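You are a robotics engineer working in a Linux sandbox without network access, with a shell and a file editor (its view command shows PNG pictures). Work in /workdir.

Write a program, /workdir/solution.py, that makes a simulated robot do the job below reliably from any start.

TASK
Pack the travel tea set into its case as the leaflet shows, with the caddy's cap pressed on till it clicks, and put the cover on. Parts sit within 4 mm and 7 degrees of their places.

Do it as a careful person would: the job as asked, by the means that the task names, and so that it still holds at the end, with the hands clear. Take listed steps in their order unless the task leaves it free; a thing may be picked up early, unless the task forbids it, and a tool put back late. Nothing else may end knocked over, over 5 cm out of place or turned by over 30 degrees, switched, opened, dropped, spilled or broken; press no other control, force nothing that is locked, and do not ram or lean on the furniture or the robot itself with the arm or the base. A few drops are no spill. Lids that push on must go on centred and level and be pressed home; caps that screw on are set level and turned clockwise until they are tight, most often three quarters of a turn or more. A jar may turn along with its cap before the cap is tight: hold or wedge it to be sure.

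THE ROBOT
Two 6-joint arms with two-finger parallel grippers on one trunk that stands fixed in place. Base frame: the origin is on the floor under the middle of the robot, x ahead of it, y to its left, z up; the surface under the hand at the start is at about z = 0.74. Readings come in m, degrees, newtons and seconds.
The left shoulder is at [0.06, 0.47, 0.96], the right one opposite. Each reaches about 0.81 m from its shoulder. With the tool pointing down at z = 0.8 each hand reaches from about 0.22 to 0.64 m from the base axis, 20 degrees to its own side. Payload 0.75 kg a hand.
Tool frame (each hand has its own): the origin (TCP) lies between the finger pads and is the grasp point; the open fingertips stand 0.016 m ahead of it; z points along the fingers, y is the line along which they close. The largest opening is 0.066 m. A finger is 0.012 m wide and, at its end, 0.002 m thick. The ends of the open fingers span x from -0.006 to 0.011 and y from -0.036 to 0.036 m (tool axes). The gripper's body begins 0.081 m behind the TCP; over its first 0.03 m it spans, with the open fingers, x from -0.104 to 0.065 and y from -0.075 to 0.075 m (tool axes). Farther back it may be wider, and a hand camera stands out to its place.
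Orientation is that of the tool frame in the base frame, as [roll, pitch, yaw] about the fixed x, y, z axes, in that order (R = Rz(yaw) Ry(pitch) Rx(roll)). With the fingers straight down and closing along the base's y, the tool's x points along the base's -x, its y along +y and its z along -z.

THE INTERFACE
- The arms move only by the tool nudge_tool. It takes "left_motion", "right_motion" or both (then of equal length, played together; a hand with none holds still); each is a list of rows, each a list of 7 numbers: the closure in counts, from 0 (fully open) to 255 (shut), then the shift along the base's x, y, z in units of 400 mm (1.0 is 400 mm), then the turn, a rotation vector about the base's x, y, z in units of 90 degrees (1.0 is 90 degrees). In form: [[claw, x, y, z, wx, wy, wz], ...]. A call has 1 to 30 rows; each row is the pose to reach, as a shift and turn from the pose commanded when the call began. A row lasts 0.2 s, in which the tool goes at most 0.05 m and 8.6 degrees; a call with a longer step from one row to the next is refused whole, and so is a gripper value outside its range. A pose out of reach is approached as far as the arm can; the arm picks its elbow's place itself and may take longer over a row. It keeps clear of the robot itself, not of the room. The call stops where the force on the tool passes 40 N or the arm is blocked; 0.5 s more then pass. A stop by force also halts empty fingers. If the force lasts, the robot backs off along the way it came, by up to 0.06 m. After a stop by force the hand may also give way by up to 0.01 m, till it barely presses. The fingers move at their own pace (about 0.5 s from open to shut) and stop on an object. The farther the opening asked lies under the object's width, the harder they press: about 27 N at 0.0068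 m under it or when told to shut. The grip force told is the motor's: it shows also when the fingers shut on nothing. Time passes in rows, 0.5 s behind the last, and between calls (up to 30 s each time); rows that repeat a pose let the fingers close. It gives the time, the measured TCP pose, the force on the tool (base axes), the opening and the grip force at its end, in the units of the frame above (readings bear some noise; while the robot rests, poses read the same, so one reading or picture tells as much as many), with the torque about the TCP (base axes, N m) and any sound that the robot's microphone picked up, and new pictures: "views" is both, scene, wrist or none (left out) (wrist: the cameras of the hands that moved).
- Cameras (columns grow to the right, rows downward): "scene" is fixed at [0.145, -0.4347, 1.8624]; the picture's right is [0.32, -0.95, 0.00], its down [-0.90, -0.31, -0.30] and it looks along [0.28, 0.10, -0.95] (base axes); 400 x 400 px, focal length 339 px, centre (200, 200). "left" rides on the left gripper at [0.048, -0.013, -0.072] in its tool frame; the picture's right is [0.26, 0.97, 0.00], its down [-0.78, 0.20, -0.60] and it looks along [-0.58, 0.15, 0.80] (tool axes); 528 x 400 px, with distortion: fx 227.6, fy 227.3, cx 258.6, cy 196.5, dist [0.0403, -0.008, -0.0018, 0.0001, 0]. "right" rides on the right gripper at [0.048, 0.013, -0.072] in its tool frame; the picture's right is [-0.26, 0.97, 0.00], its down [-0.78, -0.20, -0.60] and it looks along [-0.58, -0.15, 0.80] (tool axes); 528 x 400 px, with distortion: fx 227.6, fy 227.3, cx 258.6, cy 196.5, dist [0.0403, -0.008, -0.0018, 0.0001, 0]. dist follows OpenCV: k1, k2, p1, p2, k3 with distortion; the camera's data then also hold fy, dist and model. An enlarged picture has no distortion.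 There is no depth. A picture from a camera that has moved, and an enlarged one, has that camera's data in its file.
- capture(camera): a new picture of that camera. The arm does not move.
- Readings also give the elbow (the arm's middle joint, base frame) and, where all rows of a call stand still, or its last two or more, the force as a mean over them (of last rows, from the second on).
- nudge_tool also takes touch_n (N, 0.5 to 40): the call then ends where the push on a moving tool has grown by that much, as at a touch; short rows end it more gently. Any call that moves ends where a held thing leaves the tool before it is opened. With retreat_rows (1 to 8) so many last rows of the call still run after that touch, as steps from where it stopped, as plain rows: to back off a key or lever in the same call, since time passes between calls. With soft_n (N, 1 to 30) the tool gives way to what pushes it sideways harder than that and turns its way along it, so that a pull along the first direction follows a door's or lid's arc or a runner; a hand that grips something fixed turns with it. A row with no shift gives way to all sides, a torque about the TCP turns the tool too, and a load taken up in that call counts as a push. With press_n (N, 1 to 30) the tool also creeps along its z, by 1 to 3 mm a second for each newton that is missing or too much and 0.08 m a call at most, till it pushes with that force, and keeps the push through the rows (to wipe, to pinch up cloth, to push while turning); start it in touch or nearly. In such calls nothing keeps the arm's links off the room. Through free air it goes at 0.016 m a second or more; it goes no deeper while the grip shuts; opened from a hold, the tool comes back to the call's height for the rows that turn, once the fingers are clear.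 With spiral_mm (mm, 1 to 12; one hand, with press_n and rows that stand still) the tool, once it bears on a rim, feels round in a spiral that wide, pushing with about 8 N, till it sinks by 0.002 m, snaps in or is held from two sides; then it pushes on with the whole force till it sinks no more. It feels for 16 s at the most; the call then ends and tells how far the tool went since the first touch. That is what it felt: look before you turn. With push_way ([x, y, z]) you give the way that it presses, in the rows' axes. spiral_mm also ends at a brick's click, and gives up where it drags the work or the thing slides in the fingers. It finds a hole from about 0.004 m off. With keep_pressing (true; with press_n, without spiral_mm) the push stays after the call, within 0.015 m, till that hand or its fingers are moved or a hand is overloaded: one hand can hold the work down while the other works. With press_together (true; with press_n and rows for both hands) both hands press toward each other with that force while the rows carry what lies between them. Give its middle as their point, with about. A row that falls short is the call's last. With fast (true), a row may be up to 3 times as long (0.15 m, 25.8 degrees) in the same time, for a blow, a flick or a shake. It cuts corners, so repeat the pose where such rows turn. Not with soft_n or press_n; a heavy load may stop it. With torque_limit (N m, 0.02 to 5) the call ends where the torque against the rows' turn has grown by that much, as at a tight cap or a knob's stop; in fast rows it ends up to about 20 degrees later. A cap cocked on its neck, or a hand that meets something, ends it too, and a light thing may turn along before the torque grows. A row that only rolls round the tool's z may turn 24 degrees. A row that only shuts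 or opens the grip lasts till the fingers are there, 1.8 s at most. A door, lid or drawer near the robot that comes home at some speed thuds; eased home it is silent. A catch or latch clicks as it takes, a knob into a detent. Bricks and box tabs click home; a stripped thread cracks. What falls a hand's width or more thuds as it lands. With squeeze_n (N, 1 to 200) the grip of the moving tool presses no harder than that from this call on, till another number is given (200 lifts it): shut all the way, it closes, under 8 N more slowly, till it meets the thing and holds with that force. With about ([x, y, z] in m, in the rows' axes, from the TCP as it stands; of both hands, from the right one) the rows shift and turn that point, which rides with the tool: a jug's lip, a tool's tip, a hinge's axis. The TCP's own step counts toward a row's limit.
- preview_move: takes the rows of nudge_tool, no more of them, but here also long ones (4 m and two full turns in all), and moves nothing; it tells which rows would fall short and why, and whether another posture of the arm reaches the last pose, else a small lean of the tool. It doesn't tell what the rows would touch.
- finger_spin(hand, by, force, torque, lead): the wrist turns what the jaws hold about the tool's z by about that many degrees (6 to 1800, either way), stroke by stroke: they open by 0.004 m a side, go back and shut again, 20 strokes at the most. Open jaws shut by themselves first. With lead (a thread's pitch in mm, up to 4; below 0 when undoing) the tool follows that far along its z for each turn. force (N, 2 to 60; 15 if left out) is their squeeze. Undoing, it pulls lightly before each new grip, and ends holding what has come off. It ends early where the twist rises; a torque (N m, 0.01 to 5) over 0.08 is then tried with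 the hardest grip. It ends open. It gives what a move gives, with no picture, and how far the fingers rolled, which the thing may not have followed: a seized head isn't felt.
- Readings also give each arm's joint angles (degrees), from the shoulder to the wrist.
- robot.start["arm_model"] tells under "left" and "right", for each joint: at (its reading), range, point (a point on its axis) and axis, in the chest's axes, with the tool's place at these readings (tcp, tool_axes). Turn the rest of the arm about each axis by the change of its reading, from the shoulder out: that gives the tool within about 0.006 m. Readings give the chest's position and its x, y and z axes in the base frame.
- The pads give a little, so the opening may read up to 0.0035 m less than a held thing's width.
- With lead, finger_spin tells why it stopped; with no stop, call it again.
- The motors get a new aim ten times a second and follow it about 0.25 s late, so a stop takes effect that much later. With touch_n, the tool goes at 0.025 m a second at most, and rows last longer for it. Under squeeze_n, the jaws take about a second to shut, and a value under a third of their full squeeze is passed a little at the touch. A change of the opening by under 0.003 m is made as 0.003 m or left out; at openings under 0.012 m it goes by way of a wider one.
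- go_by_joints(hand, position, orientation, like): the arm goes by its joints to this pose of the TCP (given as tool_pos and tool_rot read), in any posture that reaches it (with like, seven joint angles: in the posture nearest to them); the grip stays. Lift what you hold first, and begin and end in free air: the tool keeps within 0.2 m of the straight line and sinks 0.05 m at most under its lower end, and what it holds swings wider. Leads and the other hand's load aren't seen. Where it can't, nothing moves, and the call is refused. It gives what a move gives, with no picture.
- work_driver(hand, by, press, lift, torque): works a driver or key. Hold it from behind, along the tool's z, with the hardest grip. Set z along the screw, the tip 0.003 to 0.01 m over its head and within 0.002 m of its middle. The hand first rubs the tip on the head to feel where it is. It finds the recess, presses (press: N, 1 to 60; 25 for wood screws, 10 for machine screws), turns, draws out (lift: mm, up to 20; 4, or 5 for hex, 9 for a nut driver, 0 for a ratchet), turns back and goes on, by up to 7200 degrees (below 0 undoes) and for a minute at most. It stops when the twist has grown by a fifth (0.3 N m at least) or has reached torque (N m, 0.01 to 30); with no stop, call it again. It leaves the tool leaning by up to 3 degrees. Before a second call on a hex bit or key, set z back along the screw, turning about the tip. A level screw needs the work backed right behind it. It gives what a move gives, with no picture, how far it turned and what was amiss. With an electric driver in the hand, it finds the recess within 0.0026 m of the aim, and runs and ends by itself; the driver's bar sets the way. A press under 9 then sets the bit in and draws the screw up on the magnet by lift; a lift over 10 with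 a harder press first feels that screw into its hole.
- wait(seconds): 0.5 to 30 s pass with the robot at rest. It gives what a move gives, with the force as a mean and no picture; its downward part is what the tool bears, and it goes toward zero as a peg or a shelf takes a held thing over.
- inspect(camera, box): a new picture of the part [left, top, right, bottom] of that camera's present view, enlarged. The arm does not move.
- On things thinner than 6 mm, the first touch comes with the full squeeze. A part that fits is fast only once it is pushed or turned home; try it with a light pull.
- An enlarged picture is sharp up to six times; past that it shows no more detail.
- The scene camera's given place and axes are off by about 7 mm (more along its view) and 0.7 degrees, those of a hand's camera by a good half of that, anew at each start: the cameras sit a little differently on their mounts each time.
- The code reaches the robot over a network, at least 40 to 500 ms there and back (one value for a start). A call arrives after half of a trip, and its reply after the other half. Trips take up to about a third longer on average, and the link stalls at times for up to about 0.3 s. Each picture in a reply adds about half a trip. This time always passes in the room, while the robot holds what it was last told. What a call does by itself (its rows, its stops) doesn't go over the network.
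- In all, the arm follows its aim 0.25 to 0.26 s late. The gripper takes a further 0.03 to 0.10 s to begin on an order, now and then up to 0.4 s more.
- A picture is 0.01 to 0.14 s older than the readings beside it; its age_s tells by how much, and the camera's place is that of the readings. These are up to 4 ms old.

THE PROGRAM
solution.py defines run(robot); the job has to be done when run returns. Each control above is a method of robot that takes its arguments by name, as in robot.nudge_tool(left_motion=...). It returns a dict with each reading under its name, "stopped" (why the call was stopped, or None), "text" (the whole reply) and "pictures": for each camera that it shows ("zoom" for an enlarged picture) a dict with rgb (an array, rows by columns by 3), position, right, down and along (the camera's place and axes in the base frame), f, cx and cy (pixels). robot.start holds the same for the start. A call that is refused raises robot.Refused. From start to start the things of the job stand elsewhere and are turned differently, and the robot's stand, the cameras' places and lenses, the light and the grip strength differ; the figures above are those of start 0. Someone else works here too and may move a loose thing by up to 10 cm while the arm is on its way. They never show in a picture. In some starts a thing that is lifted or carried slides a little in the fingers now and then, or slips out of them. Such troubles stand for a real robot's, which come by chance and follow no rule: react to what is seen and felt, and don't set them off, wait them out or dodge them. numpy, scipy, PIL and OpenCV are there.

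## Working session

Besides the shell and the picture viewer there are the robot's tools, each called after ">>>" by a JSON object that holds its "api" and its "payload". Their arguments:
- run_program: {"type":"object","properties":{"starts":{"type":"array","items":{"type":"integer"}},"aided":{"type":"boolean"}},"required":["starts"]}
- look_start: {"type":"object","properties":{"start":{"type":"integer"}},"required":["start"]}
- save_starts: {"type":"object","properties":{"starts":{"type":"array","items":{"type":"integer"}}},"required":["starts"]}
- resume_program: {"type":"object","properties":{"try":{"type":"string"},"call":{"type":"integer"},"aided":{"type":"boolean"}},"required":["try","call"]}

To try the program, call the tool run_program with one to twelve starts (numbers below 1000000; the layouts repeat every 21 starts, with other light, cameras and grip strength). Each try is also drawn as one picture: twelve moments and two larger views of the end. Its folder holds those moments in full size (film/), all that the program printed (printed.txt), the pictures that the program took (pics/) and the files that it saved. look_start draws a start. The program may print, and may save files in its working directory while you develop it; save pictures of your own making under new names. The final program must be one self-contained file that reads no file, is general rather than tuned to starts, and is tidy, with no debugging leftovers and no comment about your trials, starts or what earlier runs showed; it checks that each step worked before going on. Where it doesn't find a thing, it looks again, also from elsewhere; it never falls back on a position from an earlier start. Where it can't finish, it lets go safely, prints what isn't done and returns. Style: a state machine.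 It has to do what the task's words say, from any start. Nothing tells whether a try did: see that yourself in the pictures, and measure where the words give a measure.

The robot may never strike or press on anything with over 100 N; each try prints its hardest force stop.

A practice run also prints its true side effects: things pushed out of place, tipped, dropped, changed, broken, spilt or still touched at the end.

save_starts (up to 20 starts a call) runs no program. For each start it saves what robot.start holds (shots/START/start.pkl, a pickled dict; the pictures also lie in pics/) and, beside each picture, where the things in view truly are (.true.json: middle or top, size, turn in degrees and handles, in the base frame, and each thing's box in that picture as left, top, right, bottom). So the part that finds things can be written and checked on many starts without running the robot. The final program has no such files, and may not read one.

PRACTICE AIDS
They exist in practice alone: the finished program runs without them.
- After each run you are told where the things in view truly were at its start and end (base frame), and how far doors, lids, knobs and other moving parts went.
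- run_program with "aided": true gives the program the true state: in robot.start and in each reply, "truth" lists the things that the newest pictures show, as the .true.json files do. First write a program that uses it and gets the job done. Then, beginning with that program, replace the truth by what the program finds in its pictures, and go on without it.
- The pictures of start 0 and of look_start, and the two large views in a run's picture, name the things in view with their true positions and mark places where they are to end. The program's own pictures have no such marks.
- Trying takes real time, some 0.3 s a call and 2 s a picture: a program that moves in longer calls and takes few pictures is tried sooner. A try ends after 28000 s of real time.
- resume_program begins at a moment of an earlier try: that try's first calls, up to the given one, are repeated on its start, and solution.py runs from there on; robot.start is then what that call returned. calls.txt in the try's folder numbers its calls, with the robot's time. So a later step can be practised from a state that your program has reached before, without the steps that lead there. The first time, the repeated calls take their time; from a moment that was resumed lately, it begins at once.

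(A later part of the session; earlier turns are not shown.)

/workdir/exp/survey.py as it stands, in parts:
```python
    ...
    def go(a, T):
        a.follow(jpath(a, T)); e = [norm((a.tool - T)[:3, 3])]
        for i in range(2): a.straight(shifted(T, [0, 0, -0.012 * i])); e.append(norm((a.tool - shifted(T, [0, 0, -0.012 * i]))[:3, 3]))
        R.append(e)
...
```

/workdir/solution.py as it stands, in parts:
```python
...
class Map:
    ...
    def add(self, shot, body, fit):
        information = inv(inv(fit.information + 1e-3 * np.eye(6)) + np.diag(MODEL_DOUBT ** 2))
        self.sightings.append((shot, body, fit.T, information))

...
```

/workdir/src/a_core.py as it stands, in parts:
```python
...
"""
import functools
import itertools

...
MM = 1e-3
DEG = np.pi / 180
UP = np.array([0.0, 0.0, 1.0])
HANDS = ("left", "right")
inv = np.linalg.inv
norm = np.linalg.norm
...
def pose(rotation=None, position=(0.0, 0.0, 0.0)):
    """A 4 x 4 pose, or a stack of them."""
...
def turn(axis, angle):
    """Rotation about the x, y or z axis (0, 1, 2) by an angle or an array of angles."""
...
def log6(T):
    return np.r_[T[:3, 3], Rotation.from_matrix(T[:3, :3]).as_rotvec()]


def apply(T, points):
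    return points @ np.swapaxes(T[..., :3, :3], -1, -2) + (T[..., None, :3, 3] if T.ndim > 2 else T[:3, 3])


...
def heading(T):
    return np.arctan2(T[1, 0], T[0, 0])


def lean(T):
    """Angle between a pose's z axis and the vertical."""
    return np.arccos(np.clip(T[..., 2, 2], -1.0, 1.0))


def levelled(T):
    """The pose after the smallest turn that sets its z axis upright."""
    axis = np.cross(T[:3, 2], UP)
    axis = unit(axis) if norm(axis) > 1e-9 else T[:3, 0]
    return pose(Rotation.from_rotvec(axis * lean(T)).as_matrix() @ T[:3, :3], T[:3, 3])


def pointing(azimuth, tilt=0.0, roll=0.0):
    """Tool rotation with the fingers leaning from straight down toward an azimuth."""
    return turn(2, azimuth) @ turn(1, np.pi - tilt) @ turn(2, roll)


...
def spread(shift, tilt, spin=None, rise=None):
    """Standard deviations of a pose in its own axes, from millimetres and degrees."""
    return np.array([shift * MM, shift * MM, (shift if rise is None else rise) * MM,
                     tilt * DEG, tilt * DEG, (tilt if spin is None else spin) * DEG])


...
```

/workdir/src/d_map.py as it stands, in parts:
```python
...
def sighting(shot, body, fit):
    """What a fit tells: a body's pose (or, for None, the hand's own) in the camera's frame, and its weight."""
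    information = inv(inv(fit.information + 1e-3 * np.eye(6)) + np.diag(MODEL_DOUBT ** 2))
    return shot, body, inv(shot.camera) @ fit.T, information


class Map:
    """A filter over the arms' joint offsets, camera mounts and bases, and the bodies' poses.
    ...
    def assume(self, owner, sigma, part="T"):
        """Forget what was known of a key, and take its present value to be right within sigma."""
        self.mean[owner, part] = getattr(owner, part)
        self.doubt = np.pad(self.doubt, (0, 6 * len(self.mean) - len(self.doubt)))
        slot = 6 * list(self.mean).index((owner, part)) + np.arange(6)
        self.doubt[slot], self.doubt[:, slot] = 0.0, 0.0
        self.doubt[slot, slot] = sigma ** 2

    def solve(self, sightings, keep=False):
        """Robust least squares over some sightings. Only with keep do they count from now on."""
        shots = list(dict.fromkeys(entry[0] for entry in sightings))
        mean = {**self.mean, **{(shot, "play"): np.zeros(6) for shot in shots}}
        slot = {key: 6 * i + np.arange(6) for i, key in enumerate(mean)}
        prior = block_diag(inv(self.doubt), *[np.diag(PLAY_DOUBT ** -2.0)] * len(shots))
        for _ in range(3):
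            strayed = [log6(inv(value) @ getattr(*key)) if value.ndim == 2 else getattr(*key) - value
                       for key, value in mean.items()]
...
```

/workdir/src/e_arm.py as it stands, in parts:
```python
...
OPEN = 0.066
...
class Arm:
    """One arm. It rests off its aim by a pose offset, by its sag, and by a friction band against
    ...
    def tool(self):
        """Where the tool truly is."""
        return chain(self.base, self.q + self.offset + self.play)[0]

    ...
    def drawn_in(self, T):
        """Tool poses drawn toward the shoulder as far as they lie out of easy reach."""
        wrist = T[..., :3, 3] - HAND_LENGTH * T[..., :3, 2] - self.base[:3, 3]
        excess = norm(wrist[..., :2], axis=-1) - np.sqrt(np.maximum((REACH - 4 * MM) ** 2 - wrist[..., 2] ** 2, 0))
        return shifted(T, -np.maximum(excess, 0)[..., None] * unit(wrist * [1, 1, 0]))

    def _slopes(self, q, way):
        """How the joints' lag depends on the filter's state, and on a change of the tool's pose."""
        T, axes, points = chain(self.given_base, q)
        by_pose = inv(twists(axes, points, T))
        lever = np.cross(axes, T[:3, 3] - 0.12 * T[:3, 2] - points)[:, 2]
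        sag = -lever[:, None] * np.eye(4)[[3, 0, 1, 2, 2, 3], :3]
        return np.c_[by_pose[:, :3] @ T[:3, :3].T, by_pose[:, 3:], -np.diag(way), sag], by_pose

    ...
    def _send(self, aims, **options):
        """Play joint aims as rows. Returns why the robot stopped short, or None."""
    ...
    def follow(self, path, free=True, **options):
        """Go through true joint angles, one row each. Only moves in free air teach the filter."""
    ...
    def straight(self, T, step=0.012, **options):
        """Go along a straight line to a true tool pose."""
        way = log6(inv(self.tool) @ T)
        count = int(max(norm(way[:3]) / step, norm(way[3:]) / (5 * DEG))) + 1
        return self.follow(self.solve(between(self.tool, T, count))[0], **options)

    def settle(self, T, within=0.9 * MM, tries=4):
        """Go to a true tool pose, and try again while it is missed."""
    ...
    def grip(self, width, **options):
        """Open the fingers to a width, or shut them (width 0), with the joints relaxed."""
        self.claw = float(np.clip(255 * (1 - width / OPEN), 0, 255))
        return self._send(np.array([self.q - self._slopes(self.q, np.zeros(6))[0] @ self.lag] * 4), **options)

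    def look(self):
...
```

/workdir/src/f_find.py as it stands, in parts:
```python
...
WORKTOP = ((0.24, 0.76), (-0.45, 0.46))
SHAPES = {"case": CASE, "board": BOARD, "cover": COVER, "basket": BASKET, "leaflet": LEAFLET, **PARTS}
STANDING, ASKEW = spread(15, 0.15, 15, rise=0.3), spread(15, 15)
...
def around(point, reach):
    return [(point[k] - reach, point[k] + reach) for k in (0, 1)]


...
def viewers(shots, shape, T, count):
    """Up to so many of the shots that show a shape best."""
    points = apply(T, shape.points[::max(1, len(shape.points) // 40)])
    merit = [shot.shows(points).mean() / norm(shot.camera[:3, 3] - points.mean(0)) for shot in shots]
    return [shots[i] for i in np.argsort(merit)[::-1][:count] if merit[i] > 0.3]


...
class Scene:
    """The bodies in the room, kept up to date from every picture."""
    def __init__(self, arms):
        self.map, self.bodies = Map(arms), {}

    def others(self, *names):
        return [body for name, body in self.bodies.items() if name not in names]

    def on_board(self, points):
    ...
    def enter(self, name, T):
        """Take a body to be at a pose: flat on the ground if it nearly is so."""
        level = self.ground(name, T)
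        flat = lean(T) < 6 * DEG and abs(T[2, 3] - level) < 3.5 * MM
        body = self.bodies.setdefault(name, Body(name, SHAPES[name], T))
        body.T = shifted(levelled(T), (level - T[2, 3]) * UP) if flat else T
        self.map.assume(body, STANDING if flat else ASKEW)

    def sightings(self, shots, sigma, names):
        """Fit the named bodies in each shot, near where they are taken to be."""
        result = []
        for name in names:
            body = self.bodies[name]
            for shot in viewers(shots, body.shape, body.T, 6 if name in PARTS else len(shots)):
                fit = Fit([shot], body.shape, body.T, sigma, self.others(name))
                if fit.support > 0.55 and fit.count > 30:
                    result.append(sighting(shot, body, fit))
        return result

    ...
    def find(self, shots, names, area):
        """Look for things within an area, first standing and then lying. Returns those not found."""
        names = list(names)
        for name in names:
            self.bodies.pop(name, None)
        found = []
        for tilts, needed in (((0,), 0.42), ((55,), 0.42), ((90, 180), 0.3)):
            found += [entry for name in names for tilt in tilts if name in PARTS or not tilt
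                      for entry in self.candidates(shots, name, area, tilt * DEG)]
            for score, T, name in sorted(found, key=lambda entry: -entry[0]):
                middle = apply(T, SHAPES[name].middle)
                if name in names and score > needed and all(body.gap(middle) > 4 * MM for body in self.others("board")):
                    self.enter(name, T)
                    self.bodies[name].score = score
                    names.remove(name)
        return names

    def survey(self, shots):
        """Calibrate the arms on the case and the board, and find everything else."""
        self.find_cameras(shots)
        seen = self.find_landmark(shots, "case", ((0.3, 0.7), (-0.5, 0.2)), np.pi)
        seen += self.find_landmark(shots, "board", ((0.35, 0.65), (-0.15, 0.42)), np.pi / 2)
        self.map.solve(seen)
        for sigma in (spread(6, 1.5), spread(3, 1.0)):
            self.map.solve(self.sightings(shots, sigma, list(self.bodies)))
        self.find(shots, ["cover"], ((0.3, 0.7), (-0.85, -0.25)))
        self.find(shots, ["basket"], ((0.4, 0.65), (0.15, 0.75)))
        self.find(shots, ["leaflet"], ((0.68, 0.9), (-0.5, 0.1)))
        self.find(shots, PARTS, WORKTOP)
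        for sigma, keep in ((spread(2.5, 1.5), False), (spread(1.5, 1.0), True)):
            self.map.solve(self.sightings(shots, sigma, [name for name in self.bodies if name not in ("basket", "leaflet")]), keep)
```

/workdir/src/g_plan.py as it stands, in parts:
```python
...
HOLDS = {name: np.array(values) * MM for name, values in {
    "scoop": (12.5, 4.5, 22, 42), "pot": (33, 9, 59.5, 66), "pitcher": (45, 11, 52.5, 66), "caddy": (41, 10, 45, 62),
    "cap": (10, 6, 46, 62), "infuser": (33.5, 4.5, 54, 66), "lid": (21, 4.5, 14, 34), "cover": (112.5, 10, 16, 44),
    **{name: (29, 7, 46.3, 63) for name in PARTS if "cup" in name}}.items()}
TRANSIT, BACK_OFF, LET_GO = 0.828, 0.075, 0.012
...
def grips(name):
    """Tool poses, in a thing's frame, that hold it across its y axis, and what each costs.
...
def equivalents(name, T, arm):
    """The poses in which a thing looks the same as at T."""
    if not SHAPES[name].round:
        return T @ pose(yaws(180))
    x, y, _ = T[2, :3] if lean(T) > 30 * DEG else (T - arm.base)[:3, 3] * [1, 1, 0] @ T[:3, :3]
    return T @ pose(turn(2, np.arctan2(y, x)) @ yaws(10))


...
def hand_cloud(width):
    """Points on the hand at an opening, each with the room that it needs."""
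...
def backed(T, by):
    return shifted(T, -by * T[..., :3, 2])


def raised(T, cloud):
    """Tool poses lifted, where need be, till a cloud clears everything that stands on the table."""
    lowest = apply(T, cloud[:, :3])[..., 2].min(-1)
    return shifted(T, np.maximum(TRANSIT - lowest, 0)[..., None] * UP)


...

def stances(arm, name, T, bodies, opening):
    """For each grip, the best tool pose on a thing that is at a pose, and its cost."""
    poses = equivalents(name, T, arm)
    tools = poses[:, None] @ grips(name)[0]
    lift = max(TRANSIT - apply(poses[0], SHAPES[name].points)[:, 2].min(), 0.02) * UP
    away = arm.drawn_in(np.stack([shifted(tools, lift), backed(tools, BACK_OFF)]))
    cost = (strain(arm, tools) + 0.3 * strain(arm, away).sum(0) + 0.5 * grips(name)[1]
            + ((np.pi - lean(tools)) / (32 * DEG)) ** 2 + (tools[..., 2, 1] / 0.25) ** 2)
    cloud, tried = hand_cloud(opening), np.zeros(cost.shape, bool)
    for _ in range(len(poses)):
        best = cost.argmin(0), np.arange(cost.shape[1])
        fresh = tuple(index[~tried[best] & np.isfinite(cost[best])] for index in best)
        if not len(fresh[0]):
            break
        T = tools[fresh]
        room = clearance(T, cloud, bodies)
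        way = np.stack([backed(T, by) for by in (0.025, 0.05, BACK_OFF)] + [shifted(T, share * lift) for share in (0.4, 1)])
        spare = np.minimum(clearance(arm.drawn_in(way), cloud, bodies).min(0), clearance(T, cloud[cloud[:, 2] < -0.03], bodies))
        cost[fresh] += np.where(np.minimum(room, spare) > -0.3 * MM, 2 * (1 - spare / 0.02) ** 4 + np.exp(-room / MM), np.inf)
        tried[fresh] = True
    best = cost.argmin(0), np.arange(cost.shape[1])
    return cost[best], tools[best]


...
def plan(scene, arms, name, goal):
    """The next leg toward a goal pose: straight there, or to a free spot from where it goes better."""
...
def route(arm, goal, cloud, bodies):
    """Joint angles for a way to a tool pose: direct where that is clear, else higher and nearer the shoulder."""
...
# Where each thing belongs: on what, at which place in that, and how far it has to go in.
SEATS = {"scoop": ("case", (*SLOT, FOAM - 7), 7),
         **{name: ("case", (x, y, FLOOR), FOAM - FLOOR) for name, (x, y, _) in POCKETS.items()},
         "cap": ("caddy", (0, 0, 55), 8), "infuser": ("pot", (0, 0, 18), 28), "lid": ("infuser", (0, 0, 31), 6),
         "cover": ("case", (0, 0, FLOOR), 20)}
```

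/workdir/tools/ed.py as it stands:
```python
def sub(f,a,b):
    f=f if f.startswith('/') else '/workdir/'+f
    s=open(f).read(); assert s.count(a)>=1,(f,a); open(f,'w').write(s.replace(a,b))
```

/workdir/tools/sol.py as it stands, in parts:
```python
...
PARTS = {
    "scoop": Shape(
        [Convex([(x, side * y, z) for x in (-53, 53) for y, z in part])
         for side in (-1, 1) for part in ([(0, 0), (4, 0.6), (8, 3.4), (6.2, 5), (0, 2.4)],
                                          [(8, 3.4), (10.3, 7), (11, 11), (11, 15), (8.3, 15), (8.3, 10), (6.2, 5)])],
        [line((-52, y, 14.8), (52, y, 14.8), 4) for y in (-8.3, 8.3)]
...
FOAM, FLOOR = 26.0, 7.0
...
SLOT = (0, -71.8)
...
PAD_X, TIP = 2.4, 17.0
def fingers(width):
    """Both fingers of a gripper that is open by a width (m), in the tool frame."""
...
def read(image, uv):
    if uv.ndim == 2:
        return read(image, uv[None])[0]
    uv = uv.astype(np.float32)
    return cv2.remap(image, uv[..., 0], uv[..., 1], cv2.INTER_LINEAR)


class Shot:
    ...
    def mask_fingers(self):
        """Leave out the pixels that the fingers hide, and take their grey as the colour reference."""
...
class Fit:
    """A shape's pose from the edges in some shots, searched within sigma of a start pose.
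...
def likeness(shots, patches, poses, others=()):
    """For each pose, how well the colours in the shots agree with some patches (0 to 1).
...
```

```bash
cd /workdir
cd tools && python - <<'E'
from ed import sub
sub('src/a_core.py','import functools\n','import collections\nimport functools\n')
sub('src/d_map.py','''    def solve(self, sightings, keep=False):''','''    def loosen(self, body, sigma):
        """Allow for a body having moved by about sigma."""
        slot = 6 * list(self.mean).index((body, "T")) + np.arange(6)
        self.doubt[slot, slot] += sigma ** 2

    def solve(self, sightings, keep=False):''')
sub('src/e_arm.py','''        """Open the fingers to a width, or shut them (width 0), with the joints relaxed."""
        self.claw = float(np.clip(255 * (1 - width / OPEN), 0, 255))
        return self._send(np.array([self.q - self._slopes(self.q, np.zeros(6))[0] @ self.lag] * 4), **options)
''','''        """Open the fingers to a width, or shut them (width 0)."""
        self.claw = float(np.clip(255 * (1 - width / OPEN), 0, 255))
        return self._send(np.array([self.aim] * 2), **options)
''')
sub('src/f_find.py','''                    self.bodies[name].score = score
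''','')
sub('src/f_find.py','''        self.map, self.bodies = Map(arms), {}
''','''        self.map, self.bodies, self.packed, self.lost = Map(arms), {}, {}, set()
''')
sub('src/f_find.py','''        return [body for name, body in self.bodies.items() if name not in names]
''','''        return [body for name, body in self.bodies.items() if name not in names and name not in self.lost]
''')
sub('src/f_find.py','''        self.map.assume(body, STANDING if flat else ASKEW)
''','''        self.map.assume(body, STANDING if flat else ASKEW)
        self.lost.discard(name)
''')
sub('src/f_find.py','''        for name in names:
            self.bodies.pop(name, None)
        found = []
''','''        self.lost.update(names)
        found = []
''')
sub('src/f_find.py','''[name for name in self.bodies if name not in ("basket", "leaflet")]), keep)
''','''[body.name for body in self.others("basket", "leaflet")]), keep)

    def in_hand(self, shot, name, grip):
        """Where a held thing sits in the fingers, as the tool's pose in its frame, and how well that fits."""
        shape, pads = SHAPES[name], pose(None, (PAD_X * MM, 0.0, 0.012))
        fits = [Fit([shot], shape, shot.tool @ inv(grip), spread(2.0, 2.5))]
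        for slide, angle in itertools.product((0, 6, 12), (0, -10, 10, -22, 22)):
            if max(fit.support for fit in fits) < 0.8:
                start = shot.tool @ pads @ pose(turn(1, angle * DEG), slide * MM * UP) @ inv(pads) @ inv(grip)
                fits.append(Fit([shot], shape, start, spread(3.0, 5.0)))
        fit = max(fits, key=lambda fit: fit.support)
        return inv(fit.T) @ shot.tool, fit.support

    def observe(self, shot, held, focus):
        """Bring the map and the arm's calibration up to date with a shot. The body in focus is taken
        to have been nudged; any other that fails to show where it should is looked for nearby."""
        seen, strays = [], []
        for body in self.others("basket", "leaflet", held, *(set(self.packed) - {focus})):
            if viewers([shot], body.shape, body.T, 1):
                fit = Fit([shot], body.shape, body.T, spread(2.5, 1.5), self.others(body.name))
                if fit.count > 30 and fit.support > 0.6:
                    seen.append(sighting(shot, body, fit))
                elif fit.count > 45 and body.name not in ("board", *self.packed):
                    strays.append(body.name)
        for _, body, there, information in seen:
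            error = log6(inv(shot.camera @ there) @ body.T)
            if error @ inv(inv(information) + np.diag(spread(1.5, 2.0) ** 2)) @ error > 9:
                self.map.loosen(body, spread(5, 0.0, 3, rise=0.0))
            elif body.name == focus:
                self.map.loosen(body, spread(1.0, 0.0, 0.4, rise=0.0))
        self.map.solve(seen, keep=True)
        shot.arm.play = shot.play
        for name, place in self.packed.items():
            if name == focus:
                self.packed[name] = inv(self.bodies["case"].T) @ self.bodies[name].T
            else:
                self.bodies[name].T = self.bodies["case"].T @ place
                self.map.assume(self.bodies[name], spread(0.7, 0.7, 5))
        for name in strays:
            if likeness([shot], SHAPES[name].patches[:-1], self.bodies[name].T[None], self.others(name))[0] < 0.2:
                self.lost.add(name)
        return [body.name for _, body, _, _ in seen]
''')
sub('src/g_plan.py','''def stances(arm, name, T, bodies, opening):
    """For each grip, the best tool pose on a thing that is at a pose, and its cost."""
    poses = equivalents(name, T, arm)
    tools = poses[:, None] @ grips(name)[0]
''','''def stances(arm, name, T, bodies, opening, held=None):
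    """For each grip (or the one held), the best tool pose on a thing that is at a pose, and its cost."""
    poses, (holds, prices) = equivalents(name, T, arm), grips(name) if held is None else (held[None], 0.0)
    tools = poses[:, None] @ holds
''')
sub('src/g_plan.py','0.5 * grips(name)[1]','0.5 * prices')
sub('src/g_plan.py','''SEATS = {"scoop": ("case", (*SLOT, FOAM - 7), 7),''','''SEATS = {"scoop": ("case", (*SLOT, FOAM - 5), 5),''')
E
cat > ../src/h_job.py <<'E'
# ---------------------------------------------------------------- the job

# Hand poses for a look at the whole worktop: x, y, z, azimuth and tilt of the fingers.
VIEWPOINTS = {
    "left": [(0.33, 0.25, 1.03, 0, -10), (0.44, 0.26, 1.00, -20, -20), (0.52, 0.30, 0.97, -10, 5),
             (0.44, 0.24, 0.99, 55, -5), (0.50, 0.12, 0.96, -38, 12), (0.35, 0.09, 1.00, -52, -10),
             (0.44, 0.22, 0.98, -115, -5)],
    "right": [(0.46, -0.58, 1.03, -20, -15), (0.34, -0.54, 1.07, 0, -10), (0.43, -0.28, 1.01, -50, -5),
              (0.33, -0.22, 1.03, 0, -10), (0.42, -0.23, 1.00, 30, -20), (0.34, -0.09, 1.00, 52, -10),
              (0.48, -0.12, 0.96, 40, 12), (0.43, -0.25, 0.98, 115, -5)]}
STEPS = [["scoop"], [name for name in PARTS if "cup" in name], ["pot", "pitcher", "caddy"], ["cap"], ["infuser"], ["lid"], ["cover"]]


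class Job:
    """The state machine: each state is a method that returns the next state, or None at the end."""

    def __init__(self, robot):
        self.arms = [Arm(robot, hand) for hand in HANDS]
        self.scene, self.tries, self.done = Scene(self.arms), collections.Counter(), []
        self.arm = self.name = self.leg = self.grip = None

    def run(self):
        state = self.survey
        while state:
            state = state()

    # -------- helpers

    @property
    def body(self):
        return self.scene.bodies[self.name]

    def seat(self, name):
        """The pose in which a thing belongs."""
        parent, place, _ = SEATS[name]
        return levelled(self.scene.bodies[parent].T) @ pose(None, np.array(place) * MM)

    def cloud(self, arm):
        """Points on a hand and on what it holds."""
        cloud = hand_cloud(arm.width)
        if self.grip is None or arm is not self.arm:
            return cloud
        points = apply(inv(self.grip), self.body.shape.points[::max(1, len(self.body.shape.points) // 60)])
        return np.r_[cloud, np.c_[points, np.zeros(len(points))]]

    def travel(self, arm, T):
        """Take a hand up, and over everything to a tool pose or to above it."""
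        cloud = self.cloud(arm)
        if raised(arm.tool, cloud)[2, 3] > arm.tool[2, 3] + 3 * MM:
            arm.straight(arm.drawn_in(raised(arm.tool, cloud)))
        bodies = self.scene.others(None if self.grip is None else self.name)
        return arm.follow(route(arm, arm.drawn_in(raised(T, cloud)), cloud, bodies))

    def park(self, arm):
        T = pose(pointing(arm.side * 45 * DEG), arm.given_base[:3, 3] + [0.21, arm.side * 0.21, 0.08])
        if norm((arm.tool - T)[:3, 3]) > 0.06:
            self.travel(arm, T)

    def use(self, arm):
        """Get the other arm out of an arm's way."""
        self.park(self.arms[1 - self.arms.index(arm)])
        self.arm = arm

    def tour(self):
        """Shots of the whole worktop."""
        shots = []
        for arm in self.arms:
            self.use(arm)
            for *place, azimuth, tilt in VIEWPOINTS[arm.hand]:
                self.travel(arm, pose(pointing(azimuth * DEG, tilt * DEG), place))
                shots.append(arm.look())
        return shots

    def look(self, focus):
        """Update the scene and the grip from a new shot. Returns the shot and the names seen in it."""
        shot = self.arm.look()
        shot.mask_fingers()
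        if self.grip is not None:
            grip, self.hold = self.scene.in_hand(shot, self.name, self.grip)
            self.grip = grip if self.hold > 0.6 else self.grip
            self.body.T = shot.tool @ inv(self.grip)
            self.scene.map.assume(self.body, ASKEW)
        return shot, self.scene.observe(shot, None if self.grip is None else self.name, focus)

    # -------- states

    def survey(self):
        self.scene.survey(self.tour())
        return self.select

    def select(self):
        """Choose the next thing in the leaflet's order, and how to take it."""
        left = [[name for name in step if name not in self.done and self.tries[name] < 5] for step in STEPS]
        if not any(left):
            return self.finish
        self.name = next(step for step in left if step)[0]
        self.tries[self.name] += 1
        if self.name in self.scene.lost:
            return self.search
        self.leg = plan(self.scene, self.arms, self.name, self.seat(self.name))
        return self.approach if self.leg else self.select

    def search(self):
        """Look for lost things from all viewpoints."""
        shots = self.tour()
        for shot in shots:
            shot.mask_fingers()
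        self.scene.find(shots, [name for name in self.scene.lost if name in PARTS], WORKTOP)
        return self.select

    def approach(self):
        """Bring the open fingers round the thing, looking at it on the way."""
        arm, planned, shots = self.leg.arm, self.body.T, []
        self.use(arm)
        arm.grip(HOLDS[self.name][3])
        self.travel(arm, backed(self.leg.take, BACK_OFF))
        for by in (BACK_OFF, 0.03):
            arm.straight(arm.drawn_in(backed(self.body.T @ inv(planned) @ self.leg.take, by)))
            shot, seen = self.look(self.name)
            shots.append(shot)
            if self.name not in seen:
                self.scene.find(shots, [self.name], around(planned[:3, 3], 0.13))
            if self.name in self.scene.lost or norm((self.body.T - planned)[:3, 2:] * [0.05, 1]) > 0.008:
                return self.select
        take = self.body.T @ inv(planned) @ self.leg.take
        arm.settle(backed(take, HOLDS[self.name][1] + 0.012), within=1.2 * MM)
        arm.straight(take, step=0.008, free=False)
        return self.grasp

    def grasp(self):
        arm = self.arm
        grip = inv(self.body.T) @ arm.tool
        arm.grip(0.0)
        if abs(arm.width + 1.5 * MM - HOLDS[self.name][2]) > 5 * MM:
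            arm.grip(HOLDS[self.name][3])
            arm.straight(backed(arm.tool, BACK_OFF))
            return self.select
        self.grip = grip
        self.scene.packed.pop(self.name, None)
        return self.carry

    def carry(self):
        arm = self.arm
        arm.straight(arm.drawn_in(raised(arm.tool, self.cloud(arm))))
        self.look(None)
        self.travel(arm, self.leg.leave)
        return self.set_down

    def set_down(self):
        """Line the thing up over its place by eye, lower it and let go."""
        arm, leg = self.arm, self.leg
        parent, _, depth = SEATS[self.name] if leg.goal is None else (None, None, 0)
        rest = leg.leave @ inv(leg.grip)

        def aim(height):
            place = (self.seat(self.name) if parent else leg.goal)[:3, 3]
            R = rest[:3, :3]
            if parent and not self.body.shape.round:
                R = max(equivalents(self.name, self.seat(self.name), arm), key=lambda T: T[:3, 0] @ rest[:3, 0])[:3, :3]
            return pose(R, place + height * MM * UP) @ self.grip

        self.look(parent)
        for height in (20, 6):
            arm.settle(arm.drawn_in(aim(depth + height)), within=1.5 * MM)
            self.look(parent)
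        arm.settle(aim(depth + 4))
        for height in np.linspace(depth + 4, 0, int(depth / 8) + 2)[1:]:
            arm.straight(aim(height), step=0.004, free=False)
            if arm.tool[2, 3] > aim(height)[2, 3] + 3 * MM:
                break
        self.scene.enter(self.name, arm.tool @ inv(self.grip))
        return self.release

    def release(self):
        arm = self.arm
        arm.grip(min(HOLDS[self.name][2] + LET_GO, OPEN))
        self.grip = None
        arm.straight(arm.drawn_in(backed(arm.tool, 0.05)), step=0.008, free=False)
        return self.check

    def check(self):
        """See where the thing has come to rest."""
        if self.leg.goal is None:
            self.scene.packed[self.name] = inv(self.scene.bodies["case"].T) @ self.body.T
        self.look(self.name)
        if self.leg.goal is None:
            self.done.append(self.name)
        else:
            self.tries[self.name] -= 0.5
        return self.select

    def finish(self):
        for arm in self.arms:
            self.park(arm)
        print("Not done:", [name for name in SEATS if name not in self.done])


def run(robot):
    Job(robot).run()


E
cat > ../exp/devrun.py <<'E'


# ======== development harness
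import pickle, time, traceback, copy, os
np.set_printoptions(suppress=True, precision=1, linewidth=200)
DEV = dict(stop_after=None, skip=())
exec(open("/workdir/exp/devcfg.py").read()) if False else None
NAMES = {'fitted tea case':'case','clay brewing pot':'pot','sharing pitcher':'pitcher','sealed travel caddy':'caddy','steel infuser':'infuser','clay pot lid':'lid','bamboo tea scoop':'scoop','bamboo case cover':'cover','travel caddy cap':'cap','tea ware board':'board'}
class Logged:
    def __init__(s, robot):
        s.robot, s.start, s.Refused, s.log, s.tag, s.truth, s.clock = robot, robot.start, robot.Refused, [], "", [], 0
        s.log.append(dict(name="start", tag="", args={}, out=dict(robot.start)))
    def __getattr__(s, name):
        def call(**k):
            o = getattr(s.robot, name)(**k); d = dict(o)
            d["pictures"] = {c: {a: b for a, b in p.items() if a != "rgb"} for c, p in (o.get("pictures") or {}).items()}
            s.log.append(dict(name=name, tag=s.tag, args=k, out=d))
            if name == "capture": s.truth = o.get("truth") or []
            if o.get("stopped"): print("   STOPPED", len(s.log) - 1, o["stopped"])
            for line in o["text"].splitlines():
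                if not line.startswith(("left", "right", "clock", "chest", "taken", "truth")): print("   TEXT", len(s.log) - 1, line[:200])
            return o
        return call
def snapshot(job):
    rs = [(a.robot, a.reply) for a in job.arms]
    for a in job.arms: a.robot, a.reply = None, {k: v for k, v in a.reply.items() if k not in ("pictures", "truth")}
    import io
    class P(pickle.Pickler):
        def persistent_id(s, o):
            if isinstance(o, Shape): return "shape:" + next((n for n, v in SHAPES.items() if v is o), "?")
            if isinstance(o, type) and o.__module__ == Job.__module__: return "class:" + o.__name__
            if isinstance(o, Shot): return "shot:"
        def reducer_override(s, o):
            if type(o).__module__ == Job.__module__ and not isinstance(o, type): return object.__new__, (type(o),), o.__dict__
            return NotImplemented
    f = io.BytesIO(); P(f).dump(job)
    for a, (r, y) in zip(job.arms, rs): a.robot, a.reply = r, y
    return f.getvalue()
def terr(robot, name, T):
    c = apply(T, SHAPES[name].middle)
    ts = [t for t in robot.truth if NAMES.get(t["name"]) == name or ("cup" in name and t["name"] == "tasting cup")]
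    if not ts: return "-"
    t = min(ts, key=lambda t: norm(np.array(t["centre"]) - c))
    return "%s tilt %.0f/%s" % ((c - t["centre"]) / MM, lean(T) / DEG, t["tilt"]) + ("" if SHAPES[name].round else " yaw %.1f" % ((heading(T) / DEG - t["yaw"] + 90) % 180 - 90))
def run(robot):
    robot = Logged(robot); job = Job(robot); snaps = {}
    look0 = Job.look
    def look(s, focus, *a, **k):
        snaps["look", len(robot.log)] = (focus, snapshot(s))
        r = look0(s, focus, *a, **k); B = s.scene.bodies
        print("   look %d: %d seen%s" % (len(robot.log) - 1, len(r[1]), " LOST %s" % s.scene.lost if s.scene.lost else ""),
              "| %s%s %s" % (focus, "" if focus in r[1] else " UNSEEN", terr(robot, focus, B[focus].T)) if focus else "",
              "| held %.2f %s grip %s" % (s.hold, terr(robot, s.name, s.tool_body()), log6(inv(s.leg.grip) @ s.grip) / [MM, MM, MM, DEG, DEG, DEG]) if s.grip is not None else "")
        return r
    Job.look = look; Job.tool_body = lambda s: s.arm.tool @ inv(s.grip)
    state, t0 = job.survey, time.process_time()
    try:
        while state:
            robot.tag = state.__name__; snaps["state", len(robot.log) - 1, state.__name__] = snapshot(job)
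            a = job.arm
            if state.__name__ == "approach":
                g = job.leg; print("== %s %s cost %.1f tilt %.0f/%.0f %s" % (job.name, g.arm.hand, g.cost, 180 - lean(g.take) / DEG, 180 - lean(g.leave) / DEG, "seat" if g.goal is None else np.round(g.goal[:3, 3], 3).tolist()))
            print("%d %s" % (len(robot.log) - 1, state.__name__), "t=%.0f cpu=%.0f w=%.1f f=%s" % (a.reply["clock"], time.process_time() - t0, a.width / MM, np.array(a.reply[a.hand + "_contact_force"])) if a else "")
            state = state()
    except Exception:
        print(traceback.format_exc())
    pickle.dump((robot.log, snaps), open("log.pkl", "wb"))
E
cd .. && sed -i '/^exec(open/d' exp/devrun.py && python build.py exp/devrun.py
```

```text
1503 lines
```

>>> {"api": "run_program", "payload": {"starts": [8], "aided": true}}

```text
start 8: the program ran to its end; ended at 6110 s after 2844 calls; force stops 131, the hardest at 98 N; side effects: wash basket tipped; wash basket on the floor; class tee on the floor; wash basket was pushed out of place; class tee was pushed out of place; tea towel was pushed out of place; picture: runs/016_start8/film.png
truly, at the start (base frame, m): fitted tea case middle [0.504, -0.164, 0.753], turned -90.0 degrees; clay brewing pot middle [0.58, 0.17, 0.771], turned -90.0 degrees; sharing pitcher middle [0.676, 0.252, 0.77], turned 112.0 degrees; sealed travel caddy middle [0.664, 0.147, 0.771], turned -158.0 degrees; tasting cup middle [0.472, 0.076, 0.765], turned -153.0 degrees; tasting cup middle [0.42, 0.262, 0.765], turned -90.0 degrees; tasting cup middle [0.316, 0.102, 0.765], turned -65.0 degrees; tasting cup middle [0.4, 0.193, 0.765], turned -91.0 degrees; steel infuser middle [0.55, 0.078, 0.766], turned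 -20.0 degrees; clay pot lid middle [0.533, 0.266, 0.761], turned -39.0 degrees; bamboo tea scoop middle [0.34, 0.22, 0.755], turned -90.0 degrees; bamboo case cover middle [0.537, -0.52, 0.8], turned -160.0 degrees; travel caddy cap middle [0.464, 0.157, 0.756], turned 94.0 degrees; tea ware board middle [0.46, 0.17, 0.744], turned -90.0 degrees; checked towel middle [0.394, 0.5, 0.762], its own corners [[0.302, 0.599, 0.771], [0.302, 0.393, 0.774], [0.489, 0.406, 0.746], [0.5, 0.617, 0.746]], 36% lying open; bamboo washing basket middle [0.5, 0.5, 0.777], turned -90.0 degrees
truly, at the end (base frame, m): fitted tea case middle [0.512, -0.202, 0.753], turned -99.0 degrees; clay brewing pot middle [0.806, 0.029, 0.771], turned -105.0 degrees; sharing pitcher middle [0.827, 0.223, 0.77], turned -135.0 degrees; sealed travel caddy middle [0.904, 0.091, 0.771], turned -9.0 degrees; tasting cup middle [0.659, -0.033, 0.765], turned -175.0 degrees; tasting cup middle [0.652, 0.075, 0.765], turned 171.0 degrees; steel infuser middle [0.739, -0.058, 0.766], turned -38.0 degrees; clay pot lid middle [0.78, 0.139, 0.761], turned -55.0 degrees; bamboo case cover middle [0.537, -0.52, 0.8], turned -160.0 degrees; travel caddy cap middle [0.689, 0.05, 0.756], turned 67.0 degrees
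42, the hardest at 98 N
   TEXT 2790 stops so far: 142, the hardest at 98 N
   TEXT 2791 stops so far: 142, the hardest at 98 N
   TEXT 2793 stops so far: 142, the hardest at 98 N
   TEXT 2794 stops so far: 142, the hardest at 98 N
   TEXT 2795 stops so far: 142, the hardest at 98 N
   TEXT 2797 stops so far: 142, the hardest at 98 N
   TEXT 2798 stops so far: 142, the hardest at 98 N
   TEXT 2799 stops so far: 142, the hardest at 98 N
   TEXT 2800 stops so far: 142, the hardest at 98 N
   TEXT 2802 stops so far: 142, the hardest at 98 N
   TEXT 2803 stops so far: 142, the hardest at 98 N
   TEXT 2804 stops so far: 142, the hardest at 98 N
   TEXT 2805 stops so far: 142, the hardest at 98 N
   TEXT 2807 stops so far: 142, the hardest at 98 N
   TEXT 2808 stops so far: 142, the hardest at 98 N
   TEXT 2809 stops so far: 142, the hardest at 98 N
   TEXT 2810 stops so far: 142, the hardest at 98 N
   TEXT 2811 stops so far: 142, the hardest at 98 N
   TEXT 2812 stops so far: 142, the hardest at 98 N
   TEXT 2813 stops so far: 142, the hardest at 98 N
   TEXT 2814 stops so far: 142, the hardest at 98 N
   TEXT 2815 stops so far: 142, the hardest at 98 N
   TEXT 2816 stops so far: 142, the hardest at 98 N
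   TEXT 2817 stops so far: 142, the hardest at 98 N
   TEXT 2818 stops so far: 142, the hardest at 98 N
   TEXT 2819 stops so far: 142, the hardest at 98 N
   TEXT 2820 stops so far: 142, the hardest at 98 N
   TEXT 2822 stops so far: 142, the hardest at 98 N
   TEXT 2824 stops so far: 142, the hardest at 98 N
   TEXT 2826 stops so far: 142, the hardest at 98 N
   TEXT 2828 stops so far: 142, the hardest at 98 N
   TEXT 2830 stops so far: 142, the hardest at 98 N
   TEXT 2832 stops so far: 142, the hardest at 98 N
   TEXT 2834 stops so far: 142, the hardest at 98 N
2835 select t=6055 cpu=2275 w=62.0 f=[ 8.4  6.6 -0.2]
2835 finish t=6055 cpu=2275 w=62.0 f=[ 8.4  6.6 -0.2]
   TEXT 2836 stops so far: 142, the hardest at 98 N
   TEXT 2837 stops so far: 142, the hardest at 98 N
   TEXT 2838 stops so far: 142, the hardest at 98 N
   TEXT 2839 stops so far: 142, the hardest at 98 N
   TEXT 2840 stops so far: 142, the hardest at 98 N
   TEXT 2841 stops so far: 142, the hardest at 98 N
   TEXT 2842 stops so far: 142, the hardest at 98 N
   TEXT 2843 stops so far: 142, the hardest at 98 N
   TEXT 2844 stops so far: 142, the hardest at 98 N
Not done: ['scoop', 'green cup', 'blue cup', 'white cup', 'black cup', 'pot', 'pitcher', 'caddy', 'cap', 'infuser', 'lid', 'cover']
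```

```bash
cd /workdir && grep -v "stops so far" runs/016_start8/printed.txt | head -70
```

```text
0 survey 
35 select t=78 cpu=37 w=66.0 f=[10.7  8.1  1.6]
== scoop left cost 0.1 tilt 0/0 [0.31, -0.045, 0.74]
35 approach t=78 cpu=38 w=66.0 f=[10.7  8.1  1.6]
   look 42: 6 seen | scoop [0.2 1.2 0.5] tilt 0/0 yaw 0.6 
   look 44: 3 seen | scoop UNSEEN [0.1 1.4 0.5] tilt 0/0 yaw 0.6 
46 grasp t=137 cpu=40 w=42.0 f=[ 0.8 -0.9  3. ]
47 carry t=138 cpu=40 w=20.9 f=[ 1.8 -2.2  3.8]
   look 49: 3 seen  | held 0.90 [-2.8 -1.  -1.4] tilt 3/1 yaw 0.9 grip [ 1.  -1.2 -1.7 -3.1 -0.8  0.4]
50 set_down t=146 cpu=40 w=20.9 f=[-5.3 12.5  0.2]
   look 51: 1 seen  | held 0.83 [ 3.5 -2.9 -4.4] tilt 5/0 yaw 0.2 grip [ 2.4 -5.1 -4.8 -5.  -0.   0.1]
   look 56: 0 seen  | held 0.81 [ 4.2 -3.3 -3.6] tilt 2/5 yaw 0.1 grip [ 3.  -4.6 -5.  -3.2 -0.1  0.2]
   look 58: 0 seen  | held 0.81 [  9.2 -12.1 -18.3] tilt 28/3 yaw -1.7 grip [  8.4   8.2 -21.8  23.6   5.8  -0.1]
   STOPPED 67 stopped in row 19 (left hand): the force on the tool passed its limit at 40 N (the readings are from after the stop); the commanded pose is now the measured one
   TEXT 67 heard: thud
   TEXT 67 stopped in row 19 (left hand): the force on the tool passed its limit at 40 N (the readings are from after the stop); the commanded pose is now the measured one
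   STOPPED 68 stopped in row 2 (left hand): the force on the tool passed its limit at 40 N (the readings are from after the stop); the commanded pose is now the measured one
   TEXT 68 stopped in row 2 (left hand): the force on the tool passed its limit at 40 N (the readings are from after the stop); the commanded pose is now the measured one
68 release t=180 cpu=41 w=20.9 f=[19.1  2.9 -2. ]
   STOPPED 70 stopped in row 2 (left hand): the force on the tool passed its limit at 40 N (the readings are from after the stop); the commanded pose is now the measured one
   TEXT 70 stopped in row 2 (left hand): the force on the tool passed its limit at 40 N (the readings are from after the stop); the commanded pose is now the measured one
70 check t=182 cpu=41 w=33.9 f=[4.7 0.5 3. ]
   look 71: 0 seen | scoop UNSEEN [16.3 32.9 25.7] tilt 32/42 yaw -2.9 
71 select t=182 cpu=41 w=33.9 f=[4.7 0.5 3. ]
71 select t=182 cpu=45 w=33.9 f=[4.7 0.5 3. ]
71 select t=182 cpu=48 w=33.9 f=[4.7 0.5 3. ]
71 select t=182 cpu=52 w=33.9 f=[4.7 0.5 3. ]
71 select t=182 cpu=55 w=33.9 f=[4.7 0.5 3. ]
71 select t=182 cpu=58 w=33.9 f=[4.7 0.5 3. ]
== green cup left cost 2.1 tilt 26/26 seat
71 approach t=182 cpu=59 w=33.9 f=[4.7 0.5 3. ]
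   look 81: 0 seen | green cup UNSEEN [ -6.8 -35.8  -0. ] tilt 0/0 
81 select t=218 cpu=59 w=62.3 f=[ 3.9  8.2 16.5]
81 search t=218 cpu=59 w=62.3 f=[ 3.9  8.2 16.5]
   STOPPED 94 stopped in row 9 (left hand): the force on the tool passed its limit at 58 N (the readings are from after the stop); the commanded pose is now the measured one
   TEXT 94 stopped in row 9 (left hand): the force on the tool passed its limit at 58 N (the readings are from after the stop); the commanded pose is now the measured one
   STOPPED 96 stopped in row 4 (left hand): the force on the tool passed its limit at 62 N (the readings are from after the stop); the commanded pose is now the measured one
   TEXT 96 stopped in row 4 (left hand): the force on the tool passed its limit at 62 N (the readings are from after the stop); the commanded pose is now the measured one
   STOPPED 97 stopped in row 5 (left hand): the force on the tool passed its limit at 41 N (the readings are from after the stop); the commanded pose is now the measured one
   TEXT 97 stopped in row 5 (left hand): the force on the tool passed its limit at 41 N (the readings are from after the stop); the commanded pose is now the measured one
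   STOPPED 99 stopped in row 5 (left hand): the force on the tool passed its limit at 56 N (the readings are from after the stop); the commanded pose is now the measured one
   TEXT 99 stopped in row 5 (left hand): the force on the tool passed its limit at 56 N (the readings are from after the stop); the commanded pose is now the measured one
   STOPPED 100 stopped in row 4 (left hand): the force on the tool passed its limit at 47 N (the readings are from after the stop); the commanded pose is now the measured one
   TEXT 100 stopped in row 4 (left hand): the force on the tool passed its limit at 47 N (the readings are from after the stop); the commanded pose is now the measured one
   STOPPED 102 stopped in row 5 (left hand): the arm was blocked (hand on something outside); the commanded pose is now the measured one
   TEXT 102 stopped in row 5 (left hand): the arm was blocked (hand on something outside); the commanded pose is now the measured one
   STOPPED 103 stopped in row 7 (left hand): the force on the tool passed its limit at 41 N (the readings are from after the stop); the commanded pose is now the measured one
   TEXT 103 stopped in row 7 (left hand): the force on the tool passed its limit at 41 N (the readings are from after the stop); the commanded pose is now the measured one
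   STOPPED 105 stopped in row 5 (left hand): the arm was blocked (hand on something outside); the commanded pose is now the measured one
   TEXT 105 stopped in row 5 (left hand): the arm was blocked (hand on something outside); the commanded pose is now the measured one
   STOPPED 106 stopped in row 8 (left hand): the force on the tool passed its limit at 47 N (the readings are from after the stop); the commanded pose is now the measured one
   TEXT 106 stopped in row 8 (left hand): the force on the tool passed its limit at 47 N (the readings are from after the stop); the commanded pose is now the measured one
122 select t=288 cpu=63 w=66.0 f=[8.1 7.2 1.1]
== green cup left cost 2.6 tilt 26/26 seat
122 approach t=288 cpu=63 w=66.0 f=[8.1 7.2 1.1]
   STOPPED 126 stopped in row 6 (left hand): the force on the tool passed its limit at 50 N (the readings are from after the stop); the commanded pose is now the measured one
   TEXT 126 stopped in row 6 (left hand): the force on the tool passed its limit at 50 N (the readings are from after the stop); the commanded pose is now the measured one
   STOPPED 128 stopped in row 4 (left hand): the force on the tool passed its limit at 47 N (the readings are from after the stop); the commanded pose is now the measured one
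   TEXT 128 stopped in row 4 (left hand): the force on the tool passed its limit at 47 N (the readings are from after the stop); the commanded pose is now the measured one
   STOPPED 130 stopped in row 16 (left hand): the force on the tool passed its limit at 40 N (the readings are from after the stop); the commanded pose is now the measured one
   TEXT 130 stopped in row 16 (left hand): the force on the tool passed its limit at 40 N (the readings are from after the stop); the commanded pose is now the measured one
   look 131: 2 seen LOST {'white cup'} | green cup UNSEEN [ 3.8  3.1 -0.3] tilt 0/0 
131 select t=318 cpu=64 w=62.7 f=[-1.   1.   0.3]
131 search t=318 cpu=64 w=62.7 f=[-1.   1.   0.3]
   STOPPED 133 stopped in row 4 (left hand): the force on the tool passed its limit at 44 N (the readings are from after the stop); the commanded pose is now the measured one
   TEXT 133 stopped in row 4 (left hand): the force on the tool passed its limit at 44 N (the readings are from after the stop); the commanded pose is now the measured one
   STOPPED 142 stopped in row 6 (left hand): the force on the tool passed its limit at 55 N (the readings are from after the stop); the commanded pose is now the measured one
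   TEXT 142 stopped in row 6 (left hand): the force on the tool passed its limit at 55 N (the readings are from after the stop); the commanded pose is now the measured one
   STOPPED 147 stopped in row 4 (left hand): the force on the tool passed its limit at 55 N (the readings are from after the stop); the commanded pose is now the measured one
   TEXT 147 stopped in row 4 (left hand): the force on the tool passed its limit at 55 N (the readings are from after the stop); the commanded pose is now the measured one
```

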